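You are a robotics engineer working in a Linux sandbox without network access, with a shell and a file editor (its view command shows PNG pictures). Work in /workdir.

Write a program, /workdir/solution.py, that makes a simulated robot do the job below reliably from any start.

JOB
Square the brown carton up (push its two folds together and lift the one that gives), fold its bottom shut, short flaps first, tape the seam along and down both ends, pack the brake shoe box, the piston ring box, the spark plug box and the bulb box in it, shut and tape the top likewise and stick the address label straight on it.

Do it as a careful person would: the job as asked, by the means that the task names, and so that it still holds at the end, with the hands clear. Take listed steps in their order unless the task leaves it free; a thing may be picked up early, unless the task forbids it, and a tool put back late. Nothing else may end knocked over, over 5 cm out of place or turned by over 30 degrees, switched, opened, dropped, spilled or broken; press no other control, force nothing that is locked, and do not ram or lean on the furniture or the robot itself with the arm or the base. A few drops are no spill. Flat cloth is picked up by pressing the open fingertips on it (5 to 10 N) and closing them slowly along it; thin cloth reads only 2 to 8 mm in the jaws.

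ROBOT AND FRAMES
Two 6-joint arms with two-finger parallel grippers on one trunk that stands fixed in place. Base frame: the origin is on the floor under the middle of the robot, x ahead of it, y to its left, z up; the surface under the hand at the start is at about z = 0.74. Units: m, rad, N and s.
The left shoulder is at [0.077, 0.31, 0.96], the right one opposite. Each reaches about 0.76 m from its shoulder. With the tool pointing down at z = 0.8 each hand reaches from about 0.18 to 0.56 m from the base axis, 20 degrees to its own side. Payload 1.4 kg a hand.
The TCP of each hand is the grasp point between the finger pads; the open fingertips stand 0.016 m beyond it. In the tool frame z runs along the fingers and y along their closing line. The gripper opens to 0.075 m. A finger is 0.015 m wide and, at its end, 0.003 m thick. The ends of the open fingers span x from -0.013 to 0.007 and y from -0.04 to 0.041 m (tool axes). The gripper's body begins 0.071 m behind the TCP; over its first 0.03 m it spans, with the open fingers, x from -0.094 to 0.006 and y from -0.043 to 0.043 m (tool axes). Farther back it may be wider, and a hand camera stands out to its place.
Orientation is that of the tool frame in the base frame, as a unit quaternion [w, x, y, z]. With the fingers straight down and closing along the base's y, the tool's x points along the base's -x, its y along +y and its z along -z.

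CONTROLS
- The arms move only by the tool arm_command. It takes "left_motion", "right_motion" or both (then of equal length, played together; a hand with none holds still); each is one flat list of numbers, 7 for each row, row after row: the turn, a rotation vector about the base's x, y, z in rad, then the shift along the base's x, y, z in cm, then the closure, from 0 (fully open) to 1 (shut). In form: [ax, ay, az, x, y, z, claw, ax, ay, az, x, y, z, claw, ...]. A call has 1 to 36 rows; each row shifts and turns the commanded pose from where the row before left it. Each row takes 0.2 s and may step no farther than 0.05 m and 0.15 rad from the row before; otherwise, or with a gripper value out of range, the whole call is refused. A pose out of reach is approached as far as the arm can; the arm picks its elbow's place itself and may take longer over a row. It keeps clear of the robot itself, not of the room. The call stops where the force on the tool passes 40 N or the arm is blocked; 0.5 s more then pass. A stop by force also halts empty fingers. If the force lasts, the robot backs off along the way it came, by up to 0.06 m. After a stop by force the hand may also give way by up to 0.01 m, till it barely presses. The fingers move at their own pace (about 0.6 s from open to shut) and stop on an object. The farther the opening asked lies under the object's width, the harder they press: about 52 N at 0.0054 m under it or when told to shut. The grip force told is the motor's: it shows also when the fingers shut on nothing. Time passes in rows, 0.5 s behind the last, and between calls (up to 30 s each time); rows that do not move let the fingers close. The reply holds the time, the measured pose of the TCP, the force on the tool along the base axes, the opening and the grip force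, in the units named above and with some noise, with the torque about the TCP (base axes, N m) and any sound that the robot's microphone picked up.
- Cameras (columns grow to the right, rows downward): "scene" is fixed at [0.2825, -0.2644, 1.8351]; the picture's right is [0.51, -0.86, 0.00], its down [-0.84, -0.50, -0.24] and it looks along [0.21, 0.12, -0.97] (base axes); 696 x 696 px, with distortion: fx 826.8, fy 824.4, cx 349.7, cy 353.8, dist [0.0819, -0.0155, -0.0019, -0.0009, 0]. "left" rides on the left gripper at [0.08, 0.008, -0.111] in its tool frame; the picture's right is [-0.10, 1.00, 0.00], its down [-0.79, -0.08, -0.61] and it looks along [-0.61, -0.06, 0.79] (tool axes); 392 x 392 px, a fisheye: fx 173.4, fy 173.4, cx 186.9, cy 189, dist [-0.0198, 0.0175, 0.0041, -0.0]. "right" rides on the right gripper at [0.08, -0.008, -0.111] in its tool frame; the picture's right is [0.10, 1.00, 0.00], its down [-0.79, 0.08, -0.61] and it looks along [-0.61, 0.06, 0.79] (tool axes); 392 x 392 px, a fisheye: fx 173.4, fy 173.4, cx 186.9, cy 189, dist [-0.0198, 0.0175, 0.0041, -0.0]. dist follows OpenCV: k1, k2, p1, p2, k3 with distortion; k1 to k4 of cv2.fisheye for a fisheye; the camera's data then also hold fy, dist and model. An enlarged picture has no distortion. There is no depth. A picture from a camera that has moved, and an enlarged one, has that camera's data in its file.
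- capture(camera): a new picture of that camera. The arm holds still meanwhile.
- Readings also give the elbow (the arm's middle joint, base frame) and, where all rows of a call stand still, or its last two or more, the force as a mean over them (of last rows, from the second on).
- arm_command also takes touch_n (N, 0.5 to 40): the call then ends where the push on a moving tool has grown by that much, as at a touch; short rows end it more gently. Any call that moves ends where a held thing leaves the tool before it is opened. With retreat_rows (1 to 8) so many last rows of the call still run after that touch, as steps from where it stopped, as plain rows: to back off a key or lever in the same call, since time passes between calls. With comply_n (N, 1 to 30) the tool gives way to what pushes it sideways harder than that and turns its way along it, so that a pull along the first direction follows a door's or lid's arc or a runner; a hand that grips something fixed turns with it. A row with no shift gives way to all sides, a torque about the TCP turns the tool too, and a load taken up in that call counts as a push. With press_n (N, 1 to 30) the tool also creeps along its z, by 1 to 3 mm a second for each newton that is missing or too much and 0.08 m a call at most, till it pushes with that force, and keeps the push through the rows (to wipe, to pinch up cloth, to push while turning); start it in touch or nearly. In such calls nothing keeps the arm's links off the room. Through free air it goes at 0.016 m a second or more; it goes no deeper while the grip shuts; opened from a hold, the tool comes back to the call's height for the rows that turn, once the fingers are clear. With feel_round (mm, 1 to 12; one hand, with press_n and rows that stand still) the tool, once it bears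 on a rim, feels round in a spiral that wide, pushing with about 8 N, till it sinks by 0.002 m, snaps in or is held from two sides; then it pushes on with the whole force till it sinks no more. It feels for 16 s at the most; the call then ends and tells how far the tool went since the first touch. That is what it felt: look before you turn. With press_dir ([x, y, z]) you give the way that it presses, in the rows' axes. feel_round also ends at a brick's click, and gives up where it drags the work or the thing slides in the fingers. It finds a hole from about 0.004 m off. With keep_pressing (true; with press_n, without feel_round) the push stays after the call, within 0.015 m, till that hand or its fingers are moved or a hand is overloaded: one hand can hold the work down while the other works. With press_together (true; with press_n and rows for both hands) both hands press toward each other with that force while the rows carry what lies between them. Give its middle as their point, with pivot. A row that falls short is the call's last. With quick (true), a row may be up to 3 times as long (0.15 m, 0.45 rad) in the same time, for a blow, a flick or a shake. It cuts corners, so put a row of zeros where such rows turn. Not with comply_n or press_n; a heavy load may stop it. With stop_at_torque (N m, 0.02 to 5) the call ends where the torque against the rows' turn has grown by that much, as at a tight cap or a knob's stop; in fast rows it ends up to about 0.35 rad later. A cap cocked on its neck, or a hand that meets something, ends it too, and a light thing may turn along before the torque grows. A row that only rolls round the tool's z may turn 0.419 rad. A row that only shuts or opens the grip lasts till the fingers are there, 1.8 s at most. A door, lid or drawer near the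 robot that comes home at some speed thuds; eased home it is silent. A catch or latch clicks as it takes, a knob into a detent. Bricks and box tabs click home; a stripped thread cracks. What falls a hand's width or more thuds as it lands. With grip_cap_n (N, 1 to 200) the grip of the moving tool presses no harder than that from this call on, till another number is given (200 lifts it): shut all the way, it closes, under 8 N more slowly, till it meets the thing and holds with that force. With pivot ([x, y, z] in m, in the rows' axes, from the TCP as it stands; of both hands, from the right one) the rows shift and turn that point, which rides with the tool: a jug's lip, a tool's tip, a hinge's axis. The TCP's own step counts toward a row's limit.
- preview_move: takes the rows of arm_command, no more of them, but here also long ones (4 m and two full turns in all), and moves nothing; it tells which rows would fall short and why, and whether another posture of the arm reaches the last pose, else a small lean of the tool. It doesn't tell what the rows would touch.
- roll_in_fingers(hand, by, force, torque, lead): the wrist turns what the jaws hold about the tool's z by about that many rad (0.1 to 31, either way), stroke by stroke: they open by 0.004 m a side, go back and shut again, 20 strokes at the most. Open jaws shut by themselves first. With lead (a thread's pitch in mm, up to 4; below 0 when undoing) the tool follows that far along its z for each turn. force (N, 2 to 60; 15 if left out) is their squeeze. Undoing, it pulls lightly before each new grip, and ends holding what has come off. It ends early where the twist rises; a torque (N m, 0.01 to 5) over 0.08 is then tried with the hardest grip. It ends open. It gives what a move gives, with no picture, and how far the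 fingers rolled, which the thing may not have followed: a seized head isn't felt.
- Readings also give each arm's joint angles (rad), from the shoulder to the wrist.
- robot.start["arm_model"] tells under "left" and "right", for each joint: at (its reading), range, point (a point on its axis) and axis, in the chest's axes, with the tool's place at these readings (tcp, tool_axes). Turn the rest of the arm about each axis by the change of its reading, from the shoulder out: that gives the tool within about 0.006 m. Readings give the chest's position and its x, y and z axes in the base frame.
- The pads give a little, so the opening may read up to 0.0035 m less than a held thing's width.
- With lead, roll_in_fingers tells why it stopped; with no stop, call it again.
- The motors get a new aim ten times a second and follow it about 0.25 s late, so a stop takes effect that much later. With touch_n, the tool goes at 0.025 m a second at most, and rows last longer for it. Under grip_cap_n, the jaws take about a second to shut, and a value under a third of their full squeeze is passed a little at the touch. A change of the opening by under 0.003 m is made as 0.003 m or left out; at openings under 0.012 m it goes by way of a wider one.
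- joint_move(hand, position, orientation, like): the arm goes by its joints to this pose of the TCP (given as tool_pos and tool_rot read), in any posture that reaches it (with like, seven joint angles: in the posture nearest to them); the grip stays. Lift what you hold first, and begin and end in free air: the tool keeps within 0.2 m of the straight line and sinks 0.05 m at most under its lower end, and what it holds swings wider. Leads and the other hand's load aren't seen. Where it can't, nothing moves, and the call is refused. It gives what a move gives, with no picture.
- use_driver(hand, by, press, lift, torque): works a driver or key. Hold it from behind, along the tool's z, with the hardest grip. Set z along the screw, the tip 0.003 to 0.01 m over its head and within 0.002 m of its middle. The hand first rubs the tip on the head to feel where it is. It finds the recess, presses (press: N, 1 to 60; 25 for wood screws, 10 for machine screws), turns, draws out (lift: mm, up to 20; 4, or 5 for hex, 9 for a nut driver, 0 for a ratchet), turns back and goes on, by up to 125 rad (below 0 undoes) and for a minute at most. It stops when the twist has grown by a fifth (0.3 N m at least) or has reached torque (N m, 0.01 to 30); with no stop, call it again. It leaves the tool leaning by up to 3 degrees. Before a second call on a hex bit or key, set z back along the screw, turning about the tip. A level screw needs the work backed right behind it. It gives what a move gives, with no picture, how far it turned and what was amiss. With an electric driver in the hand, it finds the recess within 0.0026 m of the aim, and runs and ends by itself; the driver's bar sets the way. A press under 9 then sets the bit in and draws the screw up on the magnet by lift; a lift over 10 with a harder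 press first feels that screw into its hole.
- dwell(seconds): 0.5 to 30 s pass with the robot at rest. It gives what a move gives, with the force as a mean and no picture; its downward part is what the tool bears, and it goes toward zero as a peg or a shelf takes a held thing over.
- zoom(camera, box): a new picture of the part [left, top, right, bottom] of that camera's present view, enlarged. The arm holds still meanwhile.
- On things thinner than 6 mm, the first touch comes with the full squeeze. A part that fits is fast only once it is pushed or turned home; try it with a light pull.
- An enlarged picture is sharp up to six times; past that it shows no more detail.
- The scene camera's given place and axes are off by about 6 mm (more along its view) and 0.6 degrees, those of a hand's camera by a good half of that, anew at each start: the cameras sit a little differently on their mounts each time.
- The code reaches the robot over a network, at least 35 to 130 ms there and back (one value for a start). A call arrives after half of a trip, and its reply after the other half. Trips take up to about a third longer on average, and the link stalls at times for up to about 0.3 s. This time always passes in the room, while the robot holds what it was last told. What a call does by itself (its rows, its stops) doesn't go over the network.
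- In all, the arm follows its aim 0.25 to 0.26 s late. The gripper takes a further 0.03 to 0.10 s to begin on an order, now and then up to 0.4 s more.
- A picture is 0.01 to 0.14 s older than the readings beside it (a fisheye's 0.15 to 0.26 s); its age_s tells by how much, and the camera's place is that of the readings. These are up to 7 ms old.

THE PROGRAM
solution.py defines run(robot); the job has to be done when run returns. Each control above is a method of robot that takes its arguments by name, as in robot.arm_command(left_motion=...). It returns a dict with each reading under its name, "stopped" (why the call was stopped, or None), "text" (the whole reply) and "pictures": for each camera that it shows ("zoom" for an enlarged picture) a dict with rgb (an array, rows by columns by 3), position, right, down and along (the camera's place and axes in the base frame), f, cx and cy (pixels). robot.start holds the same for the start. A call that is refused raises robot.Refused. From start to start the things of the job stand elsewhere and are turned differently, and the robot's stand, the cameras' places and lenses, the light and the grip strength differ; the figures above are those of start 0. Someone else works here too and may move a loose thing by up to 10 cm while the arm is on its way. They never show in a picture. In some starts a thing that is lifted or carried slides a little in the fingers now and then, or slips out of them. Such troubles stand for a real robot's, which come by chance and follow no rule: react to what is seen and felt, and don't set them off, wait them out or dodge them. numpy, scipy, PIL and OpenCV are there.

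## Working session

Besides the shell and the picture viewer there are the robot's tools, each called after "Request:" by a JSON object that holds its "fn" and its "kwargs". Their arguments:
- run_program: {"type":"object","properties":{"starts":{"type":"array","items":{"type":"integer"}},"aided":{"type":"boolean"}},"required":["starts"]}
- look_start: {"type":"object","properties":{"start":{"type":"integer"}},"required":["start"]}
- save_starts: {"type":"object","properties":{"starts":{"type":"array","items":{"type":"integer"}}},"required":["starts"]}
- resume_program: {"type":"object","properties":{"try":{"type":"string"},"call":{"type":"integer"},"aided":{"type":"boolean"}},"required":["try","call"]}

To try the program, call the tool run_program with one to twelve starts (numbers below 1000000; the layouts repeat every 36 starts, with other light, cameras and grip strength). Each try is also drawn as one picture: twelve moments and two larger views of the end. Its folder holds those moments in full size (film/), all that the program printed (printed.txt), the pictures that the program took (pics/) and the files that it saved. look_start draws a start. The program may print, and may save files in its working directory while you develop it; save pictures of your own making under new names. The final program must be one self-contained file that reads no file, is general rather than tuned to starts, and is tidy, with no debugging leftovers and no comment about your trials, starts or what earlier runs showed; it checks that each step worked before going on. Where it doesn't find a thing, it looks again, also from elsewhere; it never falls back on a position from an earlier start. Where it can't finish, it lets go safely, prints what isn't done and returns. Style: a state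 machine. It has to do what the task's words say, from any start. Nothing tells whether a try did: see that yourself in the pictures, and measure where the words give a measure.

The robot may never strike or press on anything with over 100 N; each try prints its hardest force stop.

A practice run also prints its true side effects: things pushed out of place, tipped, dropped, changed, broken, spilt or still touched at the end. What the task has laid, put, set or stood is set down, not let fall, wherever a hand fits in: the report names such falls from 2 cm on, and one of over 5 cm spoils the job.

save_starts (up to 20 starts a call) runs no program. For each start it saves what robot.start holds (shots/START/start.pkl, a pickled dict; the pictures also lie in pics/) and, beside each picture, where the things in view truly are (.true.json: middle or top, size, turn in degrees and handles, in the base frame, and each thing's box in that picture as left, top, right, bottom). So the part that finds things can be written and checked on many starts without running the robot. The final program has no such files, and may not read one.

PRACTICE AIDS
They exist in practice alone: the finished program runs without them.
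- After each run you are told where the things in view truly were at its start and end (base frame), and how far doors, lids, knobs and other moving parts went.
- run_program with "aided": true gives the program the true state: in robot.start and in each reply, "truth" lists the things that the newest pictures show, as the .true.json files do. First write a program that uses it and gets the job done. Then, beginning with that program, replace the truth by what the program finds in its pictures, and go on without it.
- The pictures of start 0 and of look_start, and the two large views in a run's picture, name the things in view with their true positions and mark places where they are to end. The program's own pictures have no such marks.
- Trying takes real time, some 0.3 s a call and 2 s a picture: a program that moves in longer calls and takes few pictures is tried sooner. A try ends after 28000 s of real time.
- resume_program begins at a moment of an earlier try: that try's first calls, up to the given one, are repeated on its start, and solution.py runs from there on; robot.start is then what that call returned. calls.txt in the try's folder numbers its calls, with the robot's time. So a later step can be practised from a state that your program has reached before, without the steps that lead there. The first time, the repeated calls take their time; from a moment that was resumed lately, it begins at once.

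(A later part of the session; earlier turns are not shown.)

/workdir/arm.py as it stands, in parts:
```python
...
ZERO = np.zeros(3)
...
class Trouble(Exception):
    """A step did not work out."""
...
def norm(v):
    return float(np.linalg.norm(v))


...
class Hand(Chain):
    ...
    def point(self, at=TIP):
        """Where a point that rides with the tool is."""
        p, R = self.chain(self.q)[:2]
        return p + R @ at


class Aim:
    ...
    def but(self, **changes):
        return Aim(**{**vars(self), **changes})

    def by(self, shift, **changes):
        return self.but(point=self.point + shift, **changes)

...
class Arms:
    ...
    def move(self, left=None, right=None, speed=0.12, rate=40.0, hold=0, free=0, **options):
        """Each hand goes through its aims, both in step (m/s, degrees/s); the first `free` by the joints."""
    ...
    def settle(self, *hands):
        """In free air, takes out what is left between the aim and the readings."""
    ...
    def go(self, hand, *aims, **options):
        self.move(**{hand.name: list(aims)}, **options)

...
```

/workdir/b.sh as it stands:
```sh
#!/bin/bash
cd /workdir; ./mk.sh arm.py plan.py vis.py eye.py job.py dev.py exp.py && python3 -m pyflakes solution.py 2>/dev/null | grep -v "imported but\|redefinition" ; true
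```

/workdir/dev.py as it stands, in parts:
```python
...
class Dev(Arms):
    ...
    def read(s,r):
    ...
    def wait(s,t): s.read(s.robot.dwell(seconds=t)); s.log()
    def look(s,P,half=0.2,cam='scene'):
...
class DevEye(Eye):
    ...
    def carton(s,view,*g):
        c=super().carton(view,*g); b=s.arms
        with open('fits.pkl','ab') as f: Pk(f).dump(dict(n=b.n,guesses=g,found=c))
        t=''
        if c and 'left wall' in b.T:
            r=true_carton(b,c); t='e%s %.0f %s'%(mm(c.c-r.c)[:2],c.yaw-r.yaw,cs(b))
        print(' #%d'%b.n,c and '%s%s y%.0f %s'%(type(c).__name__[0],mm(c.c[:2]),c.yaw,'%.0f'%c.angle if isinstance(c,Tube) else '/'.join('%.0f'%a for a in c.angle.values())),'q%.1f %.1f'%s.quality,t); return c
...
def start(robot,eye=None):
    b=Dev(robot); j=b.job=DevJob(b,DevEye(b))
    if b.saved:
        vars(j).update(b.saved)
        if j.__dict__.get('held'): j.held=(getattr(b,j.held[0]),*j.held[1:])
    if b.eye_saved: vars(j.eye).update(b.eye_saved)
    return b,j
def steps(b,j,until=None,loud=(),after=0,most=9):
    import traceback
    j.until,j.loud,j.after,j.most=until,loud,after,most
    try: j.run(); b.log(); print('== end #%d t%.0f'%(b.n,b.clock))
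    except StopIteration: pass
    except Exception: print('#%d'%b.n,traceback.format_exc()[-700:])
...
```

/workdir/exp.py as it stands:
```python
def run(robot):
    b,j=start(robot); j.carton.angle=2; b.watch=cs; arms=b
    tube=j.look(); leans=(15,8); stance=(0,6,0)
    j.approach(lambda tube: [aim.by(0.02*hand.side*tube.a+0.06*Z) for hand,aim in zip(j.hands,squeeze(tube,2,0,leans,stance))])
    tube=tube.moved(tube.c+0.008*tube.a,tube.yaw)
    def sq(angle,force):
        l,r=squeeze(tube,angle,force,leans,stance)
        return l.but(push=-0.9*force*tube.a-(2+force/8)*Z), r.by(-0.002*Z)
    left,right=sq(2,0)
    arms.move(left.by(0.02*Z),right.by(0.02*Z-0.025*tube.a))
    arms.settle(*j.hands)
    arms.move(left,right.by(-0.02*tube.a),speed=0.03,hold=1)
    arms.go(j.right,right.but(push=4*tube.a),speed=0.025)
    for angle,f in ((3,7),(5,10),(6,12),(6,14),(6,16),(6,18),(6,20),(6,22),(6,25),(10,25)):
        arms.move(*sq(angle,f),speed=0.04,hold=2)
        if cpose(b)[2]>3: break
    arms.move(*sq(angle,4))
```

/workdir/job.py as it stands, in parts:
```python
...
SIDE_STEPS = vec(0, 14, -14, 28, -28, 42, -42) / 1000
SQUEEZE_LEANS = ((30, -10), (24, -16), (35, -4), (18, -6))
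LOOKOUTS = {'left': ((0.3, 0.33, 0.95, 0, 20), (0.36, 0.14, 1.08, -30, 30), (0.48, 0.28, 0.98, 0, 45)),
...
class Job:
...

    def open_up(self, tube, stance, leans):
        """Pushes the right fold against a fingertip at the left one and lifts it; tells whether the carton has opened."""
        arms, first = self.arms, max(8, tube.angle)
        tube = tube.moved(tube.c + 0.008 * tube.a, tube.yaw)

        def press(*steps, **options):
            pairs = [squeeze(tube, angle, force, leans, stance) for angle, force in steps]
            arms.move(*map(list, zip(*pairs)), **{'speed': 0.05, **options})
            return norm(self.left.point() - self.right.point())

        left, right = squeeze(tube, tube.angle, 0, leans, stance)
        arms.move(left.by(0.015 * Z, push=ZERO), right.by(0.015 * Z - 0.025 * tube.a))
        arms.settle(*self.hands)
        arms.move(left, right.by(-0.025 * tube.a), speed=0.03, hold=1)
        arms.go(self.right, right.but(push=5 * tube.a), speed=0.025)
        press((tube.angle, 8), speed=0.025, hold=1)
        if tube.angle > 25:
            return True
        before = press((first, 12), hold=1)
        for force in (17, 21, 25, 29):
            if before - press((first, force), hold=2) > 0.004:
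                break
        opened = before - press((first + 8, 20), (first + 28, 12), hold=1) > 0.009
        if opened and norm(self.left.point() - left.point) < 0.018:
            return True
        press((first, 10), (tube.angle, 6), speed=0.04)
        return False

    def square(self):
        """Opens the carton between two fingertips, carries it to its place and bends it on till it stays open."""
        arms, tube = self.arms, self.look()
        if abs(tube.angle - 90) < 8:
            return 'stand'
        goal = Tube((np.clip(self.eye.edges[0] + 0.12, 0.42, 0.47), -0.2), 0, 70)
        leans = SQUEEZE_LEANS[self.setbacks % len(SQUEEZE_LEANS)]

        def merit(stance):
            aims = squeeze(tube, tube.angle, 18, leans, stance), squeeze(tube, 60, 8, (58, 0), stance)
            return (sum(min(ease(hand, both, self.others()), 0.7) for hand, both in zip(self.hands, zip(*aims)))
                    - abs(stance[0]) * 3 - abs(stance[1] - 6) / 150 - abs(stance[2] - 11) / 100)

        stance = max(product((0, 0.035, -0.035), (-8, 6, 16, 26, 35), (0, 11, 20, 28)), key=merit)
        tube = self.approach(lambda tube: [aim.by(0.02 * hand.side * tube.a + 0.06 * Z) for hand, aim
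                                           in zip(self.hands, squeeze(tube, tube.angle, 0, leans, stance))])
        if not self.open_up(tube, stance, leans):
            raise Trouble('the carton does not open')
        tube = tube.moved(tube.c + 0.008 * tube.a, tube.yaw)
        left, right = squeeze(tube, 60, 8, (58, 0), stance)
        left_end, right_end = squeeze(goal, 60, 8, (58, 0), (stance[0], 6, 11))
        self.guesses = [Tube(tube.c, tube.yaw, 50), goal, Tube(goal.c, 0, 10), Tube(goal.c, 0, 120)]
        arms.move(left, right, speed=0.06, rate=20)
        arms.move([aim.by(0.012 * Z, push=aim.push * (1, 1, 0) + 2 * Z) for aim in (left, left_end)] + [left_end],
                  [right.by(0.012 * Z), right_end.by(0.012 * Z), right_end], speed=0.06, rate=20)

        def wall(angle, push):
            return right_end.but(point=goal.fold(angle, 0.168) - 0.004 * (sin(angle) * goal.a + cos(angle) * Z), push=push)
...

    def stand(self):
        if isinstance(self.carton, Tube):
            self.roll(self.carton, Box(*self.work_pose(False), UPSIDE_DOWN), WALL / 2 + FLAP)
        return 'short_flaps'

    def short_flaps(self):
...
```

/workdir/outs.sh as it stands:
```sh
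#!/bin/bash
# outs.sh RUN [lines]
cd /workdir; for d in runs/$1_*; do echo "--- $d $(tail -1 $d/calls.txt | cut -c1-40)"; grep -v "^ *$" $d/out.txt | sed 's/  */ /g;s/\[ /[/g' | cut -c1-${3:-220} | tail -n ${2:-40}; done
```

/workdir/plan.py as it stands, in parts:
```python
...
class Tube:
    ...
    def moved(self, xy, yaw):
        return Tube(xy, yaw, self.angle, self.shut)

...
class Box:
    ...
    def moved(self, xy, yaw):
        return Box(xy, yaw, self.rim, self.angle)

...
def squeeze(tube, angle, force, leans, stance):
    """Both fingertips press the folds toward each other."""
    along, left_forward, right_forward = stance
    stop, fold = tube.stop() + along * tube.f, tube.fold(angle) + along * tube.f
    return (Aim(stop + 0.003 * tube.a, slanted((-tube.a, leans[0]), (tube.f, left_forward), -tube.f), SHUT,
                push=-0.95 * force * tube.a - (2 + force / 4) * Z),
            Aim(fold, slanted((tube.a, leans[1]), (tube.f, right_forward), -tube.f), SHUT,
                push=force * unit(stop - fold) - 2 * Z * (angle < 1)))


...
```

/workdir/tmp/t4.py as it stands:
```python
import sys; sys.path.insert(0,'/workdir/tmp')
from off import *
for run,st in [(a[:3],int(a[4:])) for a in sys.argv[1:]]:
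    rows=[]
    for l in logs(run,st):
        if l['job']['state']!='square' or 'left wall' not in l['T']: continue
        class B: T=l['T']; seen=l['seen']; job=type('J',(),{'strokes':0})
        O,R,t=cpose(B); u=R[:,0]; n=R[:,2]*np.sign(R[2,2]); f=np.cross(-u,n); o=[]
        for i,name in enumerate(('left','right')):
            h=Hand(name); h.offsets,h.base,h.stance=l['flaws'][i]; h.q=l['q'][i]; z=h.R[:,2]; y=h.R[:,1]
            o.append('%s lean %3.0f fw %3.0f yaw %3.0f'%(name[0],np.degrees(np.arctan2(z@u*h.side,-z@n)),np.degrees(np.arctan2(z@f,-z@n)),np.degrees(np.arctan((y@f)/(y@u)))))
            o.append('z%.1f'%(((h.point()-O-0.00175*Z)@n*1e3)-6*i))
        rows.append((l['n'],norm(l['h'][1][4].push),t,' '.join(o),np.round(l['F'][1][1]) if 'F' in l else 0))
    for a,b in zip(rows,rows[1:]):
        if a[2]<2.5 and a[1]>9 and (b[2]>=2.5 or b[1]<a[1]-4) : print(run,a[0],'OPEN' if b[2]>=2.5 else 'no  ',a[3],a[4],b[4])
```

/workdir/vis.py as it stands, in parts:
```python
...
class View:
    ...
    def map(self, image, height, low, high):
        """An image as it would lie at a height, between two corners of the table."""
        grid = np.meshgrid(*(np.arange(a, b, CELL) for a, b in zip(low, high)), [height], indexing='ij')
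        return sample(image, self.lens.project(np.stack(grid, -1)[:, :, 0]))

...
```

Request:
{"fn": "resume_program", "kwargs": {"try": "083_start20", "call": 96, "aided": true}}

```text
start 20: the program ran to its end; ended at 236 s after 20 calls; force stops 0; side effects: spares carton is still touched; spares carton right is still touched; picture: runs/096_start20/film.png
truly, at the start (base frame, m): brown carton middle [0.45, -0.165, 0.742], turned -90.0 degrees; brake shoe box middle [0.313, 0.063, 0.758], turned -77.0 degrees; brown carton inside top [0.405, -0.165, 0.828], turned -90.0 degrees; piston ring box middle [0.407, 0.212, 0.75], turned 168.0 degrees; spark plug box middle [0.509, 0.239, 0.752], turned 155.0 degrees; bulb box middle [0.638, -0.043, 0.759], turned 2.0 degrees; address label middle [0.635, 0.15, 0.815], turned -90.0 degrees; brown carton front bottom flap middle [0.356, -0.165, 0.742], turned to 0.0 degrees (shut 90.0, open 0.0); brown carton left bottom flap middle [0.36, -0.13, 0.749], turned to 0.0 degrees (shut 90.0, open 0.0); brown carton left wall middle [0.45, -0.13, 0.749], turned to 2.0 degrees (shut 90.0, open 0.0); brown carton back bottom flap middle [0.356, -0.335, 0.752], turned to 0.0 degrees (shut 90.0, open 0.0); brown carton back wall middle [0.45, -0.335, 0.752], turned to 178.0 degrees (shut 90.0, open 0.0); brown carton left top flap middle [0.54, -0.13, 0.749], turned to 0.0 degrees (shut 90.0, open 0.0); brown carton front top flap middle [0.544, -0.165, 0.742], turned to 0.0 degrees (shut 90.0, open 0.0); brown carton back top flap middle [0.544, -0.335, 0.752], turned to 0.0 degrees (shut 90.0, open 0.0); label feeder middle [0.661, 0.15, 0.777], turned -90.0 degrees
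truly, at the end (base frame, m): brown carton middle [0.452, -0.153, 0.751], turned -90.0 degrees; brake shoe box middle [0.421, 0.332, 0.758], turned 5.0 degrees; brown carton inside top [0.407, -0.149, 0.837], turned -90.0 degrees; piston ring box middle [0.407, 0.212, 0.75], turned 168.0 degrees; spark plug box middle [0.509, 0.239, 0.752], turned 155.0 degrees; bulb box middle [0.323, 0.153, 0.759], turned -47.0 degrees; address label middle [0.635, 0.15, 0.815], turned -90.0 degrees; brown carton right wall middle [0.452, -0.358, 0.764], turned to 2.0 degrees (shut 90.0, open 0.0); brown carton left wall middle [0.452, -0.117, 0.756], turned to 2.0 degrees (shut 90.0, open 0.0); brown carton right bottom flap middle [0.362, -0.358, 0.763], turned to -0.0 degrees (shut 90.0, open 0.0); brown carton back wall middle [0.452, -0.322, 0.769], turned to 178.0 degrees (shut 90.0, open 0.0); brown carton left bottom flap middle [0.362, -0.118, 0.756], turned to 0.0 degrees (shut 90.0, open 0.0); brown carton left top flap middle [0.542, -0.117, 0.756], turned to 0.0 degrees (shut 90.0, open 0.0); brown carton back bottom flap middle [0.358, -0.322, 0.769], turned to 0.0 degrees (shut 90.0, open 0.0); brown carton front bottom flap middle [0.358, -0.153, 0.75], turned to -0.0 degrees (shut 90.0, open 0.0); red tape gun middle [0.484, -0.596, 0.769], turned 10.0 degrees
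truly, parts that move: brown carton front bottom flap turns from 90 (shut) to 0 (open) degrees: 0 at the start, 0 to 0 on the way, -0 at the end; brown carton left bottom flap turns from 90 (shut) to 0 (open) degrees: 0 at the start, 0 to 0 on the way, 0 at the end; brown carton left wall turns from 90 (shut) to 0 (open) degrees: 2 at the start, 2 to 2 on the way, 2 at the end; brown carton back bottom flap turns from 90 (shut) to 0 (open) degrees: 0 at the start, 0 to 0 on the way, 0 at the end; brown carton back wall turns from 90 (shut) to 0 (open) degrees: 178 at the start, 178 to 178 on the way, 178 at the end; brown carton left top flap turns from 90 (shut) to 0 (open) degrees: 0 at the start, 0 to 0 on the way, 0 at the end; brown carton front top flap turns from 90 (shut) to 0 (open) degrees: 0 at the start, 0 to 0 on the way, -0 at the end; brown carton back top flap turns from 90 (shut) to 0 (open) degrees: 0 at the start, 0 to 0 on the way, 0 at the end
```

```bash
cd /workdir && python3 tmp/t4.py 096_20
```

```text
096 117 no   l lean  14 fw   5 yaw  -0 z-4.1 r lean  12 fw  -1 yaw  -0 z-6.6 -20.0 -6.0
```

```bash
cd /workdir && python3 - <<'E'
s=open('exp.py').read()
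s=s[:s.index("    for angle,f in")]+'''    arms.move(*sq(4,14),speed=0.04,hold=2)
    b.wait(0.8)
    ims=[b.look(h.point(),0.028,h.name)['rgb'] for h in j.hands]
    cv2.imwrite('z.png',np.hstack([cv2.resize(i,(600,600)) for i in ims])[...,::-1])
'''
open('exp.py','w').write(s)
E
./b.sh
```

```text
(no output)
```

Request:
{"fn": "resume_program", "kwargs": {"try": "083_start20", "call": 96}}

```text
start 20: the program ran to its end; ended at 224 s after 13 calls; force stops 0; side effects: spares carton is still touched; spares carton right is still touched; spares carton back is still touched; picture: runs/097_start20/film.png
truly, at the start (base frame, m): brown carton middle [0.45, -0.165, 0.742], turned -90.0 degrees; brake shoe box middle [0.313, 0.063, 0.758], turned -77.0 degrees; brown carton inside top [0.405, -0.165, 0.828], turned -90.0 degrees; piston ring box middle [0.407, 0.212, 0.75], turned 168.0 degrees; spark plug box middle [0.509, 0.239, 0.752], turned 155.0 degrees; bulb box middle [0.638, -0.043, 0.759], turned 2.0 degrees; address label middle [0.635, 0.15, 0.815], turned -90.0 degrees; brown carton front bottom flap middle [0.356, -0.165, 0.742], turned to 0.0 degrees (shut 90.0, open 0.0); brown carton left bottom flap middle [0.36, -0.13, 0.749], turned to 0.0 degrees (shut 90.0, open 0.0); brown carton left wall middle [0.45, -0.13, 0.749], turned to 2.0 degrees (shut 90.0, open 0.0); brown carton back bottom flap middle [0.356, -0.335, 0.752], turned to 0.0 degrees (shut 90.0, open 0.0); brown carton back wall middle [0.45, -0.335, 0.752], turned to 178.0 degrees (shut 90.0, open 0.0); brown carton left top flap middle [0.54, -0.13, 0.749], turned to 0.0 degrees (shut 90.0, open 0.0); brown carton front top flap middle [0.544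, -0.165, 0.742], turned to 0.0 degrees (shut 90.0, open 0.0); brown carton back top flap middle [0.544, -0.335, 0.752], turned to 0.0 degrees (shut 90.0, open 0.0); label feeder middle [0.661, 0.15, 0.777], turned -90.0 degrees
truly, at the end (base frame, m): brake shoe box middle [0.421, 0.332, 0.758], turned 5.0 degrees; brown carton inside top [0.408, -0.148, 0.831], turned -91.0 degrees; piston ring box middle [0.407, 0.212, 0.75], turned 168.0 degrees; spark plug box middle [0.509, 0.239, 0.752], turned 155.0 degrees; bulb box middle [0.323, 0.153, 0.759], turned -47.0 degrees; address label middle [0.635, 0.15, 0.815], turned -90.0 degrees; brown carton right wall middle [0.449, -0.354, 0.748], turned to 2.0 degrees (shut 90.0, open 0.0); brown carton left wall middle [0.454, -0.114, 0.751], turned to 2.0 degrees (shut 90.0, open 0.0); brown carton right bottom flap middle [0.359, -0.352, 0.748], turned to -0.0 degrees (shut 90.0, open 0.0); brown carton left bottom flap middle [0.364, -0.112, 0.751], turned to 0.0 degrees (shut 90.0, open 0.0); brown carton back wall middle [0.45, -0.319, 0.755], turned to 178.0 degrees (shut 90.0, open 0.0); brown carton left top flap middle [0.543, -0.115, 0.751], turned to 0.0 degrees (shut 90.0, open 0.0); brown carton back bottom flap middle [0.356, -0.317, 0.755], turned to 0.0 degrees (shut 90.0, open 0.0); brown carton front bottom flap middle [0.359, -0.147, 0.744], turned to -0.0 degrees (shut 90.0, open 0.0); brown carton back top flap middle [0.544, -0.32, 0.754], turned to 0.0 degrees (shut 90.0, open 0.0); red tape gun middle [0.484, -0.596, 0.769], turned 10.0 degrees
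truly, parts that move: brown carton front bottom flap turns from 90 (shut) to 0 (open) degrees: 0 at the start, 0 to 0 on the way, -0 at the end; brown carton left bottom flap turns from 90 (shut) to 0 (open) degrees: 0 at the start, 0 to 0 on the way, 0 at the end; brown carton left wall turns from 90 (shut) to 0 (open) degrees: 2 at the start, 2 to 2 on the way, 2 at the end; brown carton back bottom flap turns from 90 (shut) to 0 (open) degrees: 0 at the start, 0 to 0 on the way, 0 at the end; brown carton back wall turns from 90 (shut) to 0 (open) degrees: 178 at the start, 178 to 178 on the way, 178 at the end; brown carton left top flap turns from 90 (shut) to 0 (open) degrees: 0 at the start, 0 to 0 on the way, 0 at the end; brown carton front top flap turns from 90 (shut) to 0 (open) degrees: 0 at the start, 0 to 0 on the way, 0 at the end; brown carton back top flap turns from 90 (shut) to 0 (open) degrees: 0 at the start, 0 to 0 on the way, 0 at the end
```

View /workdir/runs/097_start20/z.png

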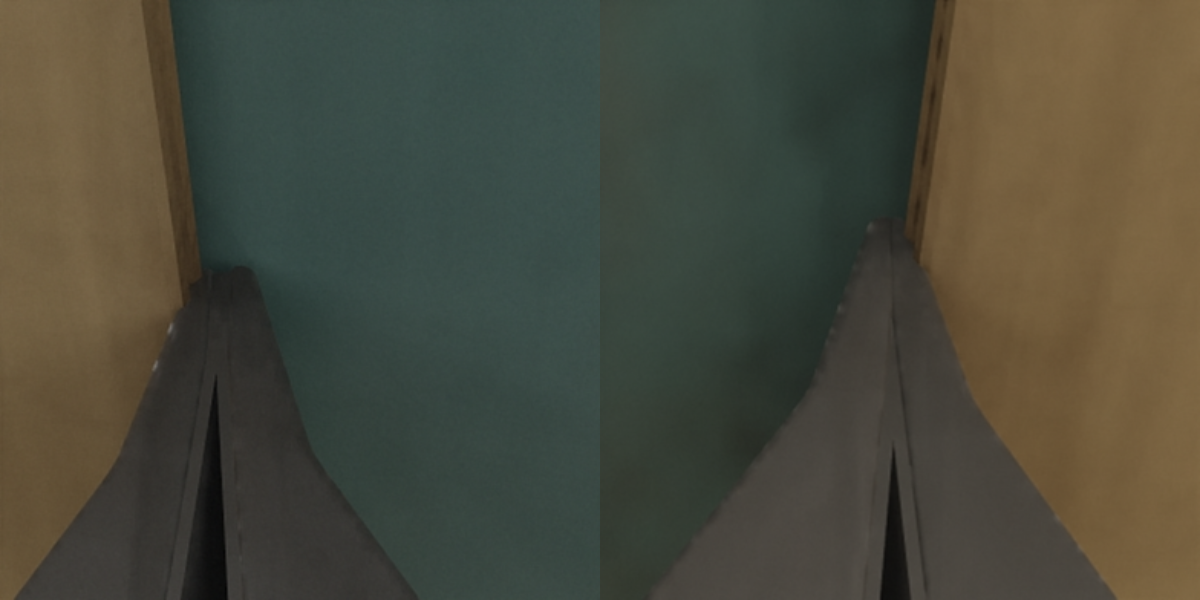

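```bash
cd /workdir && python3 - <<'E'
s=open('job.py').read()
a=s.index("    def open_up("); b=s.index("    def square(")
s=s[:a]+'''    def open_up(self, tube, stance, leans):
        """Pushes the right fold against a fingertip at the left one and lifts it; tells whether the carton has opened."""
        arms, first = self.arms, max(6, tube.angle)

        def press(*steps, **options):
            pairs = [squeeze(tube, angle, force, leans, stance) for angle, force in steps]
            arms.move(*map(list, zip(*pairs)), **{'speed': 0.04, **options})
            return norm(self.left.point() - self.right.point())

        left, right = squeeze(tube, tube.angle, 0, leans, stance)
        arms.move(left.by(0.015 * Z, push=ZERO), right.by(0.015 * Z - 0.025 * tube.a))
        arms.settle(*self.hands)
        arms.move(left, right.by(-0.025 * tube.a), speed=0.03, hold=1)
        arms.go(self.right, right.but(push=4 * tube.a), speed=0.025)
        press((tube.angle, 8), speed=0.025, hold=1)
        if tube.angle > 25:
            return True
        before = press((first, 12), hold=1)
        press((first, 24), hold=2)
        press((first + 16, 24), speed=0.02)
        if before - press((first + 28, 12), hold=1) > 0.009 and norm(self.left.point() - left.point) < 0.018:
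            return True
        press((first + 20, 8), (tube.angle, 6), (tube.angle, 0))
        arms.move(left.by(0.02 * Z, push=ZERO), right.by(0.02 * Z - 0.02 * tube.a), speed=0.05)
        return False

'''+s[b:]
s=s.replace("SQUEEZE_LEANS = ((30, -10), (24, -16), (35, -4), (18, -6))","SQUEEZE_LEANS = ((18, -10), (14, -6), (28, -10), (16, 0), (22, -4))")
s=s.replace('''        leans = SQUEEZE_LEANS[self.setbacks % len(SQUEEZE_LEANS)]

        def merit(stance):
            aims = squeeze(tube, tube.angle, 18, leans, stance), squeeze(tube, 60, 8, (58, 0), stance)''','''        shove = 0.008 * tube.a

        def merit(stance):
            aims = squeeze(tube, tube.angle, 18, SQUEEZE_LEANS[0], stance), squeeze(tube, 60, 8, (58, 0), stance)''')
s=s.replace('''                                           in zip(self.hands, squeeze(tube, tube.angle, 0, leans, stance))])
        if not self.open_up(tube, stance, leans):
            raise Trouble('the carton does not open')
        tube = tube.moved(tube.c + 0.008 * tube.a, tube.yaw)
''','''                                           in zip(self.hands, squeeze(tube, tube.angle, 0, SQUEEZE_LEANS[0], stance))])
        tube = tube.moved(tube.c + shove, tube.yaw)
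        if not self.open_up(tube, stance, SQUEEZE_LEANS[self.setbacks % len(SQUEEZE_LEANS)]):
            raise Trouble('the carton does not open')
''')
s=s.replace('''    def stand(self):
        if isinstance(self.carton, Tube):
''','''    def stand(self):
        if isinstance(self.carton, Tube):
            if abs(self.carton.angle - 90) > 12:
                return 'square'
''')
open('job.py','w').write(s)
s=open('plan.py').read()
s=s.replace("push=-0.95 * force * tube.a - (2 + force / 4) * Z)","push=-0.88 * force * tube.a - (2 + force / 7) * Z)")
open('plan.py','w').write(s)
E
cat > exp.py <<'E'
def run(robot):
    b,j=start(robot); steps(b,j,until='long_flaps',most=4,loud=())
E
./b.sh
```

```text
(no output)
```

Request:
{"fn": "run_program", "kwargs": {"starts": [21,3,12,30], "aided": true}}

```text
start 21: the program ran to its end; ended at 227 s after 117 calls; force stops 0; side effects: none; picture: runs/098_start21/film.png
truly, at the start (base frame, m): brown carton middle [0.337, -0.182, 0.742], turned -70.0 degrees; brake shoe box middle [0.314, 0.203, 0.758], turned -117.0 degrees; brown carton inside top [0.295, -0.197, 0.828], turned -70.0 degrees; piston ring box middle [0.443, 0.1, 0.75], turned -21.0 degrees; spark plug box middle [0.372, 0.023, 0.752], turned 7.0 degrees; bulb box middle [0.563, 0.0, 0.759], turned -54.0 degrees; address label middle [0.663, 0.111, 0.815], turned -93.0 degrees; brown carton left wall middle [0.325, -0.149, 0.749], turned to 2.0 degrees (shut 90.0, open 0.0); brown carton left bottom flap middle [0.241, -0.18, 0.749], turned to 0.0 degrees (shut 90.0, open 0.0); brown carton front bottom flap middle [0.249, -0.214, 0.742], turned to 0.0 degrees (shut 90.0, open 0.0); brown carton left top flap middle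 [0.41, -0.118, 0.749], turned to 0.0 degrees (shut 90.0, open 0.0); brown carton front top flap middle [0.425, -0.15, 0.742], turned to 0.0 degrees (shut 90.0, open 0.0); brown carton back wall middle [0.396, -0.341, 0.752], turned to 178.0 degrees (shut 90.0, open 0.0); brown carton back bottom flap middle [0.307, -0.374, 0.752], turned to 0.0 degrees (shut 90.0, open 0.0); brown carton back top flap middle [0.484, -0.309, 0.752], turned to 0.0 degrees (shut 90.0, open 0.0); brown carton right wall middle [0.408, -0.375, 0.745], turned to 2.0 degrees (shut 90.0, open 0.0)
truly, at the end (base frame, m): brown carton middle [0.337, -0.182, 0.742], turned -70.0 degrees; brake shoe box middle [0.314, 0.203, 0.758], turned -117.0 degrees; brown carton inside top [0.295, -0.197, 0.828], turned -70.0 degrees; piston ring box middle [0.443, 0.1, 0.75], turned -21.0 degrees; spark plug box middle [0.361, 0.393, 0.752], turned 19.0 degrees; bulb box middle [0.563, 0.0, 0.759], turned -54.0 degrees; address label middle [0.663, 0.111, 0.815], turned -93.0 degrees
truly, parts that move: brown carton left wall turns from 90 (shut) to 0 (open) degrees: 2 at the start, 2 to 2 on the way, 2 at the end; brown carton left bottom flap turns from 90 (shut) to 0 (open) degrees: 0 at the start, 0 to 0 on the way, 0 at the end; brown carton front bottom flap turns from 90 (shut) to 0 (open) degrees: 0 at the start, 0 to 0 on the way, 0 at the end; brown carton left top flap turns from 90 (shut) to 0 (open) degrees: 0 at the start, 0 to 0 on the way, 0 at the end; brown carton front top flap turns from 90 (shut) to 0 (open) degrees: 0 at the start, 0 to 0 on the way, 0 at the end; brown carton back wall turns from 90 (shut) to 0 (open) degrees: 178 at the start, 178 to 178 on the way, 178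 at the end; brown carton back bottom flap turns from 90 (shut) to 0 (open) degrees: 0 at the start, 0 to 0 on the way, 0 at the end; brown carton back top flap turns from 90 (shut) to 0 (open) degrees: 0 at the start, 0 to 0 on the way, 0 at the end

start 3: the program ran to its end; ended at 422 s after 207 calls; force stops 0; side effects: none; picture: runs/098_start3/film.png
truly, at the start (base frame, m): brake shoe box middle [0.479, 0.163, 0.758], turned -109.0 degrees; brown carton inside top [0.338, -0.173, 0.828], turned -86.0 degrees; piston ring box middle [0.609, -0.161, 0.75], turned -147.0 degrees; spark plug box middle [0.359, 0.049, 0.752], turned 133.0 degrees; bulb box middle [0.262, 0.055, 0.759], turned 141.0 degrees; address label middle [0.602, 0.047, 0.815], turned -107.0 degrees; brown carton left bottom flap middle [0.291, -0.141, 0.749], turned to 0.0 degrees (shut 90.0, open 0.0); brown carton front bottom flap middle [0.289, -0.176, 0.742], turned to 0.0 degrees (shut 90.0, open 0.0); brown carton left wall middle [0.38, -0.135, 0.749], turned to 2.0 degrees (shut 90.0, open 0.0); brown carton left top flap middle [0.47, -0.129, 0.749], turned to 0.0 degrees (shut 90.0, open 0.0); brown carton back bottom flap middle [0.299, -0.345, 0.752], turned to 0.0 degrees (shut 90.0, open 0.0); brown carton front top flap middle [0.476, -0.164, 0.742], turned to 0.0 degrees (shut 90.0, open 0.0); brown carton back wall middle [0.393, -0.34, 0.752], turned to 178.0 degrees (shut 90.0, open 0.0); brown carton back top flap middle [0.487, -0.334, 0.752], turned to 0.0 degrees (shut 90.0, open 0.0); label feeder middle [0.627, 0.04, 0.777], turned -107.0 degrees
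truly, at the end (base frame, m): brown carton middle [0.416, -0.08, 0.742], turned -94.0 degrees; brake shoe box middle [0.516, 0.206, 0.758], turned -12.0 degrees; brown carton inside top [0.371, -0.077, 0.828], turned -94.0 degrees; piston ring box middle [0.529, 0.308, 0.75], turned 91.0 degrees; spark plug box middle [0.366, 0.232, 0.752], turned 167.0 degrees; bulb box middle [0.443, 0.308, 0.759], turned -178.0 degrees; address label middle [0.602, 0.047, 0.815], turned -107.0 degrees; brown carton back bottom flap middle [0.314, -0.186, 0.873], turned to 0.1 degrees (shut 90.0, open 0.0); brown carton right bottom flap middle [0.314, -0.252, 0.806], turned to -0.1 degrees (shut 90.0, open 0.0); brown carton back wall middle [0.408, -0.193, 0.873], turned to 131.6 degrees (shut 90.0, open 0.0); brown carton left bottom flap middle [0.33, -0.009, 0.809], turned to 0.0 degrees (shut 90.0, open 0.0); brown carton front bottom flap middle [0.322, -0.074, 0.742], turned to 0.0 degrees (shut 90.0, open 0.0); brown carton right wall middle [0.403, -0.258, 0.806], turned to 48.4 degrees (shut 90.0, open 0.0); brown carton left wall middle [0.42, -0.016, 0.809], turned to 48.4 degrees (shut 90.0, open 0.0); brown carton back top flap middle [0.502, -0.199, 0.874], turned to -1.1 degrees (shut 90.0, open 0.0); brown carton right top flap middle [0.493, -0.264, 0.806], turned to 0.2 degrees (shut 90.0, open 0.0)
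truly, parts that move: brown carton left bottom flap turns from 90 (shut) to 0 (open) degrees: 0 at the start, 0 to 0 on the way, 0 at the end; brown carton front bottom flap turns from 90 (shut) to 0 (open) degrees: 0 at the start, 0 to 0.1 on the way, 0 at the end; brown carton left wall turns from 90 (shut) to 0 (open) degrees: 2 at the start, 2 to 119 on the way, 48.4 at the end; brown carton left top flap turns from 90 (shut) to 0 (open) degrees: 0 at the start, 0 to 3.8 on the way, 1.5 at the end; brown carton back bottom flap turns from 90 (shut) to 0 (open) degrees: 0 at the start, 0 to 0.1 on the way, 0.1 at the end; brown carton front top flap turns from 90 (shut) to 0 (open) degrees: 0 at the start, 0 to 0.4 on the way, 0.4 at the end; brown carton back wall turns from 90 (shut) to 0 (open) degrees: 178 at the start, 61 to 178 on the way, 131.6 at the end; brown carton back top flap turns from 90 (shut) to 0 (open) degrees: 0 at the start, -1.1 to 0.1 on the way, -1.1 at the end

start 12: the program ran to its end; ended at 339 s after 173 calls; force stops 0; side effects: none; picture: runs/098_start12/film.png
truly, at the start (base frame, m): brown carton middle [0.5, -0.115, 0.742], turned -90.0 degrees; brake shoe box middle [0.38, 0.074, 0.758], turned 109.0 degrees; brown carton inside top [0.455, -0.115, 0.828], turned -90.0 degrees; piston ring box middle [0.58, 0.234, 0.75], turned -22.0 degrees; spark plug box middle [0.658, 0.078, 0.752], turned -166.0 degrees; bulb box middle [0.525, 0.084, 0.759], turned -37.0 degrees; address label middle [0.685, 0.2, 0.815], turned -90.0 degrees; brown carton left bottom flap middle [0.41, -0.08, 0.749], turned to 0.0 degrees (shut 90.0, open 0.0); brown carton front bottom flap middle [0.406, -0.115,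 0.742], turned to 0.0 degrees (shut 90.0, open 0.0); brown carton left wall middle [0.5, -0.08, 0.749], turned to 2.0 degrees (shut 90.0, open 0.0); brown carton back bottom flap middle [0.406, -0.285, 0.752], turned to 0.0 degrees (shut 90.0, open 0.0); brown carton back wall middle [0.5, -0.285, 0.752], turned to 178.0 degrees (shut 90.0, open 0.0); brown carton left top flap middle [0.59, -0.08, 0.749], turned to 0.0 degrees (shut 90.0, open 0.0); brown carton front top flap middle [0.594, -0.115, 0.742], turned to 0.0 degrees (shut 90.0, open 0.0)
truly, at the end (base frame, m): brown carton middle [0.431, -0.198, 0.742], turned -91.0 degrees; brake shoe box middle [0.414, 0.385, 0.758], turned -166.0 degrees; piston ring box middle [0.58, 0.234, 0.75], turned -22.0 degrees; spark plug box middle [0.391, 0.161, 0.752], turned 157.0 degrees; bulb box middle [0.415, 0.259, 0.759], turned -7.0 degrees; address label middle [0.685, 0.2, 0.815], turned -90.0 degrees; brown carton right bottom flap middle [0.339, -0.32, 0.828], turned to -0.0 degrees (shut 90.0, open 0.0); brown carton back bottom flap middle [0.337, -0.2, 0.915], turned to 0.0 degrees (shut 90.0, open 0.0); brown carton right wall middle [0.429, -0.322, 0.829], turned to 88.6 degrees (shut 90.0, open 0.0); brown carton back wall middle [0.431, -0.202, 0.915], turned to 91.4 degrees (shut 90.0, open 0.0); brown carton right top flap middle [0.519, -0.323, 0.828], turned to -0.0 degrees (shut 90.0, open 0.0); brown carton front bottom flap middle [0.337, -0.196, 0.742], turned to 0.9 degrees (shut 90.0, open 0.0); red tape gun middle [0.534, -0.546, 0.769], turned 10.0 degrees; brown carton back top flap middle [0.525, -0.203, 0.915], turned to 0.0 degrees (shut 90.0, open 0.0)
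truly, parts that move: brown carton left bottom flap turns from 90 (shut) to 0 (open) degrees: 0 at the start, 0 to 0 on the way, 0 at the end; brown carton front bottom flap turns from 90 (shut) to 0 (open) degrees: 0 at the start, 0 to 0.9 on the way, 0.9 at the end; brown carton left wall turns from 90 (shut) to 0 (open) degrees: 2 at the start, 2 to 135 on the way, 88.6 at the end; brown carton back bottom flap turns from 90 (shut) to 0 (open) degrees: 0 at the start, 0 to 0 on the way, 0 at the end; brown carton back wall turns from 90 (shut) to 0 (open) degrees: 178 at the start, 45 to 178 on the way, 91.4 at the end; brown carton left top flap turns from 90 (shut) to 0 (open) degrees: 0 at the start, 0 to 0 on the way, 0 at the end; brown carton front top flap turns from 90 (shut) to 0 (open) degrees: 0 at the start, 0 to 0 on the way, 0 at the end; brown carton back top flap turns from 90 (shut) to 0 (open) degrees: 0 at the start, 0 to 0 on the way, 0 at the end

start 30: the program ran to its end; ended at 296 s after 145 calls; force stops 0; side effects: none; picture: runs/098_start30/film.png
truly, at the start (base frame, m): brown carton middle [0.356, -0.175, 0.742], turned -90.0 degrees; brake shoe box middle [0.348, 0.115, 0.758], turned -28.0 degrees; brown carton inside top [0.311, -0.175, 0.828], turned -90.0 degrees; piston ring box middle [0.462, 0.242, 0.75], turned 135.0 degrees; spark plug box middle [0.394, 0.001, 0.752], turned -131.0 degrees; bulb box middle [0.5, 0.029, 0.759], turned 31.0 degrees; address label middle [0.605, 0.187, 0.815], turned -73.0 degrees; brown carton left bottom flap middle [0.266, -0.14, 0.749], turned to 0.0 degrees (shut 90.0, open 0.0); brown carton left wall middle [0.356, -0.14, 0.749], turned to 2.0 degrees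 (shut 90.0, open 0.0); brown carton front bottom flap middle [0.262, -0.176, 0.742], turned to 0.0 degrees (shut 90.0, open 0.0); brown carton left top flap middle [0.446, -0.139, 0.749], turned to 0.0 degrees (shut 90.0, open 0.0); brown carton front top flap middle [0.45, -0.174, 0.742], turned to 0.0 degrees (shut 90.0, open 0.0); brown carton back bottom flap middle [0.263, -0.345, 0.752], turned to 0.0 degrees (shut 90.0, open 0.0); brown carton back wall middle [0.357, -0.345, 0.752], turned to 178.0 degrees (shut 90.0, open 0.0); brown carton back top flap middle [0.451, -0.344, 0.752], turned to 0.0 degrees (shut 90.0, open 0.0)
truly, at the end (base frame, m): brown carton middle [0.454, -0.195, 0.742], turned -84.0 degrees; brake shoe box middle [0.409, 0.357, 0.758], turned 10.0 degrees; piston ring box middle [0.462, 0.242, 0.75], turned 135.0 degrees; spark plug box middle [0.388, 0.157, 0.752], turned 157.0 degrees; bulb box middle [0.338, 0.256, 0.759], turned -8.0 degrees; address label middle [0.605, 0.187, 0.815], turned -73.0 degrees; brown carton back bottom flap middle [0.36, -0.195, 0.915], turned to 0.0 degrees (shut 90.0, open 0.0); brown carton right bottom flap middle [0.376, -0.321, 0.828], turned to -0.0 degrees (shut 90.0, open 0.0); brown carton left bottom flap middle [0.352, -0.079, 0.829], turned to 1.2 degrees (shut 90.0, open 0.0); brown carton back wall middle [0.453, -0.186, 0.915], turned to 87.1 degrees (shut 90.0, open 0.0); brown carton front bottom flap middle [0.36, -0.204, 0.742], turned to 0.1 degrees (shut 90.0, open 0.0); brown carton right wall middle [0.465, -0.312, 0.829], turned to 92.9 degrees (shut 90.0, open 0.0); brown carton left wall middle [0.442, -0.069, 0.828], turned to 92.9 degrees (shut 90.0, open 0.0); brown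 carton back top flap middle [0.546, -0.177, 0.915], turned to 0.0 degrees (shut 90.0, open 0.0); brown carton right top flap middle [0.555, -0.303, 0.828], turned to -0.0 degrees (shut 90.0, open 0.0); brown carton left top flap middle [0.531, -0.061, 0.828], turned to 0.0 degrees (shut 90.0, open 0.0)
truly, parts that move: brown carton left bottom flap turns from 90 (shut) to 0 (open) degrees: 0 at the start, 0 to 1.2 on the way, 1.2 at the end; brown carton left wall turns from 90 (shut) to 0 (open) degrees: 2 at the start, 2 to 135 on the way, 92.9 at the end; brown carton front bottom flap turns from 90 (shut) to 0 (open) degrees: 0 at the start, 0 to 0.1 on the way, 0.1 at the end; brown carton left top flap turns from 90 (shut) to 0 (open) degrees: 0 at the start, 0 to 0 on the way, 0 at the end; brown carton front top flap turns from 90 (shut) to 0 (open) degrees: 0 at the start, 0 to 0.9 on the way, 0.6 at the end; brown carton back bottom flap turns from 90 (shut) to 0 (open) degrees: 0 at the start, 0 to 0 on the way, 0 at the end; brown carton back wall turns from 90 (shut) to 0 (open) degrees: 178 at the start, 45 to 178 on the way, 87.1 at the end; brown carton back top flap turns from 90 (shut) to 0 (open) degrees: 0 at the start, 0 to 0 on the way, 0 at the end
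```

```bash
cd /workdir; ./outs.sh 098 28 170; python3 tmp/t4.py 098_21 098_3 098_12 098_30
```

```text
--- runs/098_start12 173 338.6 s zoom
== clear #61 t106
== square #118 t225
 #119 T[491 -122] y0 2 q0.7 1.0 e[-9 -7] 0 C [500 -200 747] y-0 p90 th2 
 #122 T[491 -123] y-0 2 q0.7 1.0 e[-9 -8] -0 C [500 -200 747] y-0 p90 th2 
square: the carton does not open
 #141 T[492 -110] y-1 2 q0.6 1.0 e[-9 -6] 0 C [499 -189 747] y-1 p90 th2 
== square #141 t268
 #142 T[492 -110] y-1 2 q0.6 1.0 e[-9 -7] 0 C [499 -189 747] y-1 p90 th2 
 #145 T[492 -112] y-1 2 q0.7 1.0 e[-9 -8] -0 C [500 -189 747] y-1 p90 th2 
 #166 T[421 -174] y-1 78 q0.4 1.0 e[-10 24] -0 C [431 -200 828] y-1 p90 
square: the carton does not stay square
#173 ,b.clock))
 ~~~~~^^
 File "solution.py", line 1374, in run
 self.look()
 ~~~~~~~~~^^
 File "solution.py", line 1459, in look
 self.carton = self.glance() or self.seek(
 ~~~~~~~~~~~^^
 File "solution.py", line 1454, in glance
 return self.eye.carton(self.view, self.carton, *self.guesses)
 ~~~~~~~~~~~~~~~^^^^^^^^^^^^^^^^^^^^^^^^^^^^^^^^^^^^^^^
 File "solution.py", line 2190, in carton
 c=super().carton(view,*g); b=s.arms
 File "solution.py", line 1294, in carton
 start = np.r_[place_of(guess), [guess.angle] * free]
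 ~~~~~~~~~~~~~~^~~~~~
TypeError: can't multiply sequence by non-int of type 'numpy.bool'
--- runs/098_start21 117 226.7 s arm_command
== calibrate #0 t0
 #3 T[338 -173] y21 2 q0.8 1.0 e[1 9] 0 C [366 -262 747] y20 p90 th2 
 #60 T[338 -173] y21 2 q0.8 1.0 e[1 9] 0 C [367 -262 747] y20 p90 th2 
 cal ['label', 'carton'] 6 n19 worst 0.6 off [-4 12] edges [202 460]
== survey #60 t110
 #61 T[334 -170] y20 2 q0.9 1.0 e[-3 12] -0 C [367 -262 747] y20 p90 th2 
== clear #61 t110
clear: the piston ring box is out of reach
 #86 T[334 -173] y20 2 q0.7 1.0 e[-3 9] 0 C [367 -262 747] y20 p90 th2 
== clear #86 t183
clear: the piston ring box is out of reach
 #94 T[334 -173] y20 2 q0.7 1.0 e[-3 9] 0 C [367 -262 747] y20 p90 th2 
== clear #94 t194
clear: the piston ring box is out of reach
 #102 T[334 -173] y20 2 q0.7 1.0 e[-3 9] 0 C [367 -262 747] y20 p90 th2 
== clear #102 t204
clear: the piston ring box is out of reach
 #110 T[334 -173] y20 2 q0.7 1.0 e[-3 9] 0 C [367 -262 747] y20 p90 th2 
== clear #110 t216
clear: the piston ring box is out of reach
Not done: the step "clear" and those after it.
== end #117 t227
--- runs/098_start3 207 422.4 s zoom
 cal ['label', 'carton'] 6 n19 worst 0.6 off [-6 -2] edges [220 342]
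== survey #60 t96
 #61 T[377 -173] y4 2 q1.0 1.0 e[-5 -2] -0 C [388 -255 747] y4 p90 th2 
== clear #61 t96
== square #156 t299
 #157 T[377 -175] y4 2 q0.7 1.0 e[-5 -5] -0 C [388 -255 747] y4 p90 th2 
 #160 T[377 -175] y4 2 q0.8 1.0 e[-5 -5] 0 C [388 -255 747] y4 p90 th2 
square: the carton does not open
 #179 T[380 -164] y3 2 q0.7 1.0 e[-5 -5] -0 C [389 -244 747] y3 p90 th2 
== square #179 t345
 #180 T[380 -164] y3 2 q0.7 1.0 e[-5 -5] -0 C [389 -244 747] y3 p90 th2 
 #183 T[380 -164] y3 2 q0.8 1.0 e[-5 -5] 0 C [389 -244 747] y3 p90 th2 
 #204 T[405 -183] y-4 99 q0.6 0.9 e[-11 -103] -0 C [412 -137 807] y-4 p90 th48 
== stand #204 t409
#207 ^^^^^^^^^^^^^^^^^^^^^^^^^^^^^^^^^^^^^^^^^^^^^^^^
 File "solution.py", line 1773, in roll
 tube = self.approach(lambda tube: (before(tube), None))
 File "solution.py", line 1471, in approach
 now = self.glance()
 File "solution.py", line 1454, in glance
 return self.eye.carton(self.view, self.carton, *self.guesses)
 ~~~~~~~~~~~~~~~^^^^^^^^^^^^^^^^^^^^^^^^^^^^^^^^^^^^^^^
 File "solution.py", line 2190, in carton
 c=super().carton(view,*g); b=s.arms
 File "solution.py", line 1294, in carton
 start = np.r_[place_of(guess), [guess.angle] * free]
 ~~~~~~~~~~~~~~^~~~~~
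TypeError: can't multiply sequence by non-int of type 'numpy.bool'
--- runs/098_start30 145 295.6 s zoom
== calibrate #0 t0
 #3 T[357 -170] y1 2 q0.8 1.0 e[1 5] 0 C [356 -260 747] y0 p90 th2 
 #60 T[357 -170] y1 2 q0.8 1.0 e[1 5] 0 C [356 -260 747] y0 p90 th2 
 cal ['label', 'carton'] 6 n19 worst 0.6 off [-2 -2] edges [204 430]
== survey #60 t106
 #61 T[355 -180] y1 2 q1.0 1.0 e[-1 -5] 0 C [356 -260 747] y0 p90 th2 
 #64 gun [510 -545] e[4 -1] 1
== clear #64 t133
== square #117 t221
 #118 T[355 -182] y1 2 q0.7 1.0 e[-1 -7] 0 C [357 -260 747] y0 p90 th2 
 #121 T[355 -178] y1 2 q0.8 1.0 e[-2 -3] 0 C [357 -260 747] y0 p90 th2 
 #142 T[452 -197] y6 93 q0.9 1.0 e[-1 -2] 0 C [453 -191 828] y6 p90 th93 
== stand #142 t282
#145 ^^^^^^^^^^^^^^^^^^^^^^^^^^^^^^^^^^^^^^^^^^^^^^^^
 File "solution.py", line 1773, in roll
 tube = self.approach(lambda tube: (before(tube), None))
 File "solution.py", line 1471, in approach
 now = self.glance()
 File "solution.py", line 1454, in glance
 return self.eye.carton(self.view, self.carton, *self.guesses)
 ~~~~~~~~~~~~~~~^^^^^^^^^^^^^^^^^^^^^^^^^^^^^^^^^^^^^^^
 File "solution.py", line 2190, in carton
 c=super().carton(view,*g); b=s.arms
 File "solution.py", line 1294, in carton
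 start = np.r_[place_of(guess), [guess.angle] * free]
 ~~~~~~~~~~~~~~^~~~~~
TypeError: can't multiply sequence by non-int of type 'numpy.bool'
098 169 no   l lean  10 fw   6 yaw   0 z-7.4 r lean   0 fw  11 yaw   2 z-8.4 -20.0 -15.0
098 170 no   l lean   5 fw   5 yaw  -1 z-8.4 r lean   3 fw  13 yaw  -1 z-7.7 -15.0 0.0
098 191 OPEN l lean  12 fw   6 yaw  -0 z-5.2 r lean  -1 fw  11 yaw   1 z-8.0 -18.0 -16.0
098 131 no   l lean  12 fw   5 yaw   1 z-7.4 r lean  -1 fw  11 yaw   2 z-4.2 -20.0 -14.0
098 132 no   l lean   7 fw   5 yaw   1 z-8.8 r lean   2 fw  11 yaw   1 z-3.9 -14.0 0.0
098 154 OPEN l lean   7 fw   6 yaw   2 z-5.0 r lean   4 fw  10 yaw   3 z-3.2 -21.0 -9.0
098 128 OPEN l lean  16 fw   6 yaw   1 z-3.8 r lean  -6 fw  10 yaw   2 z-5.4 -10.0 -19.0
```

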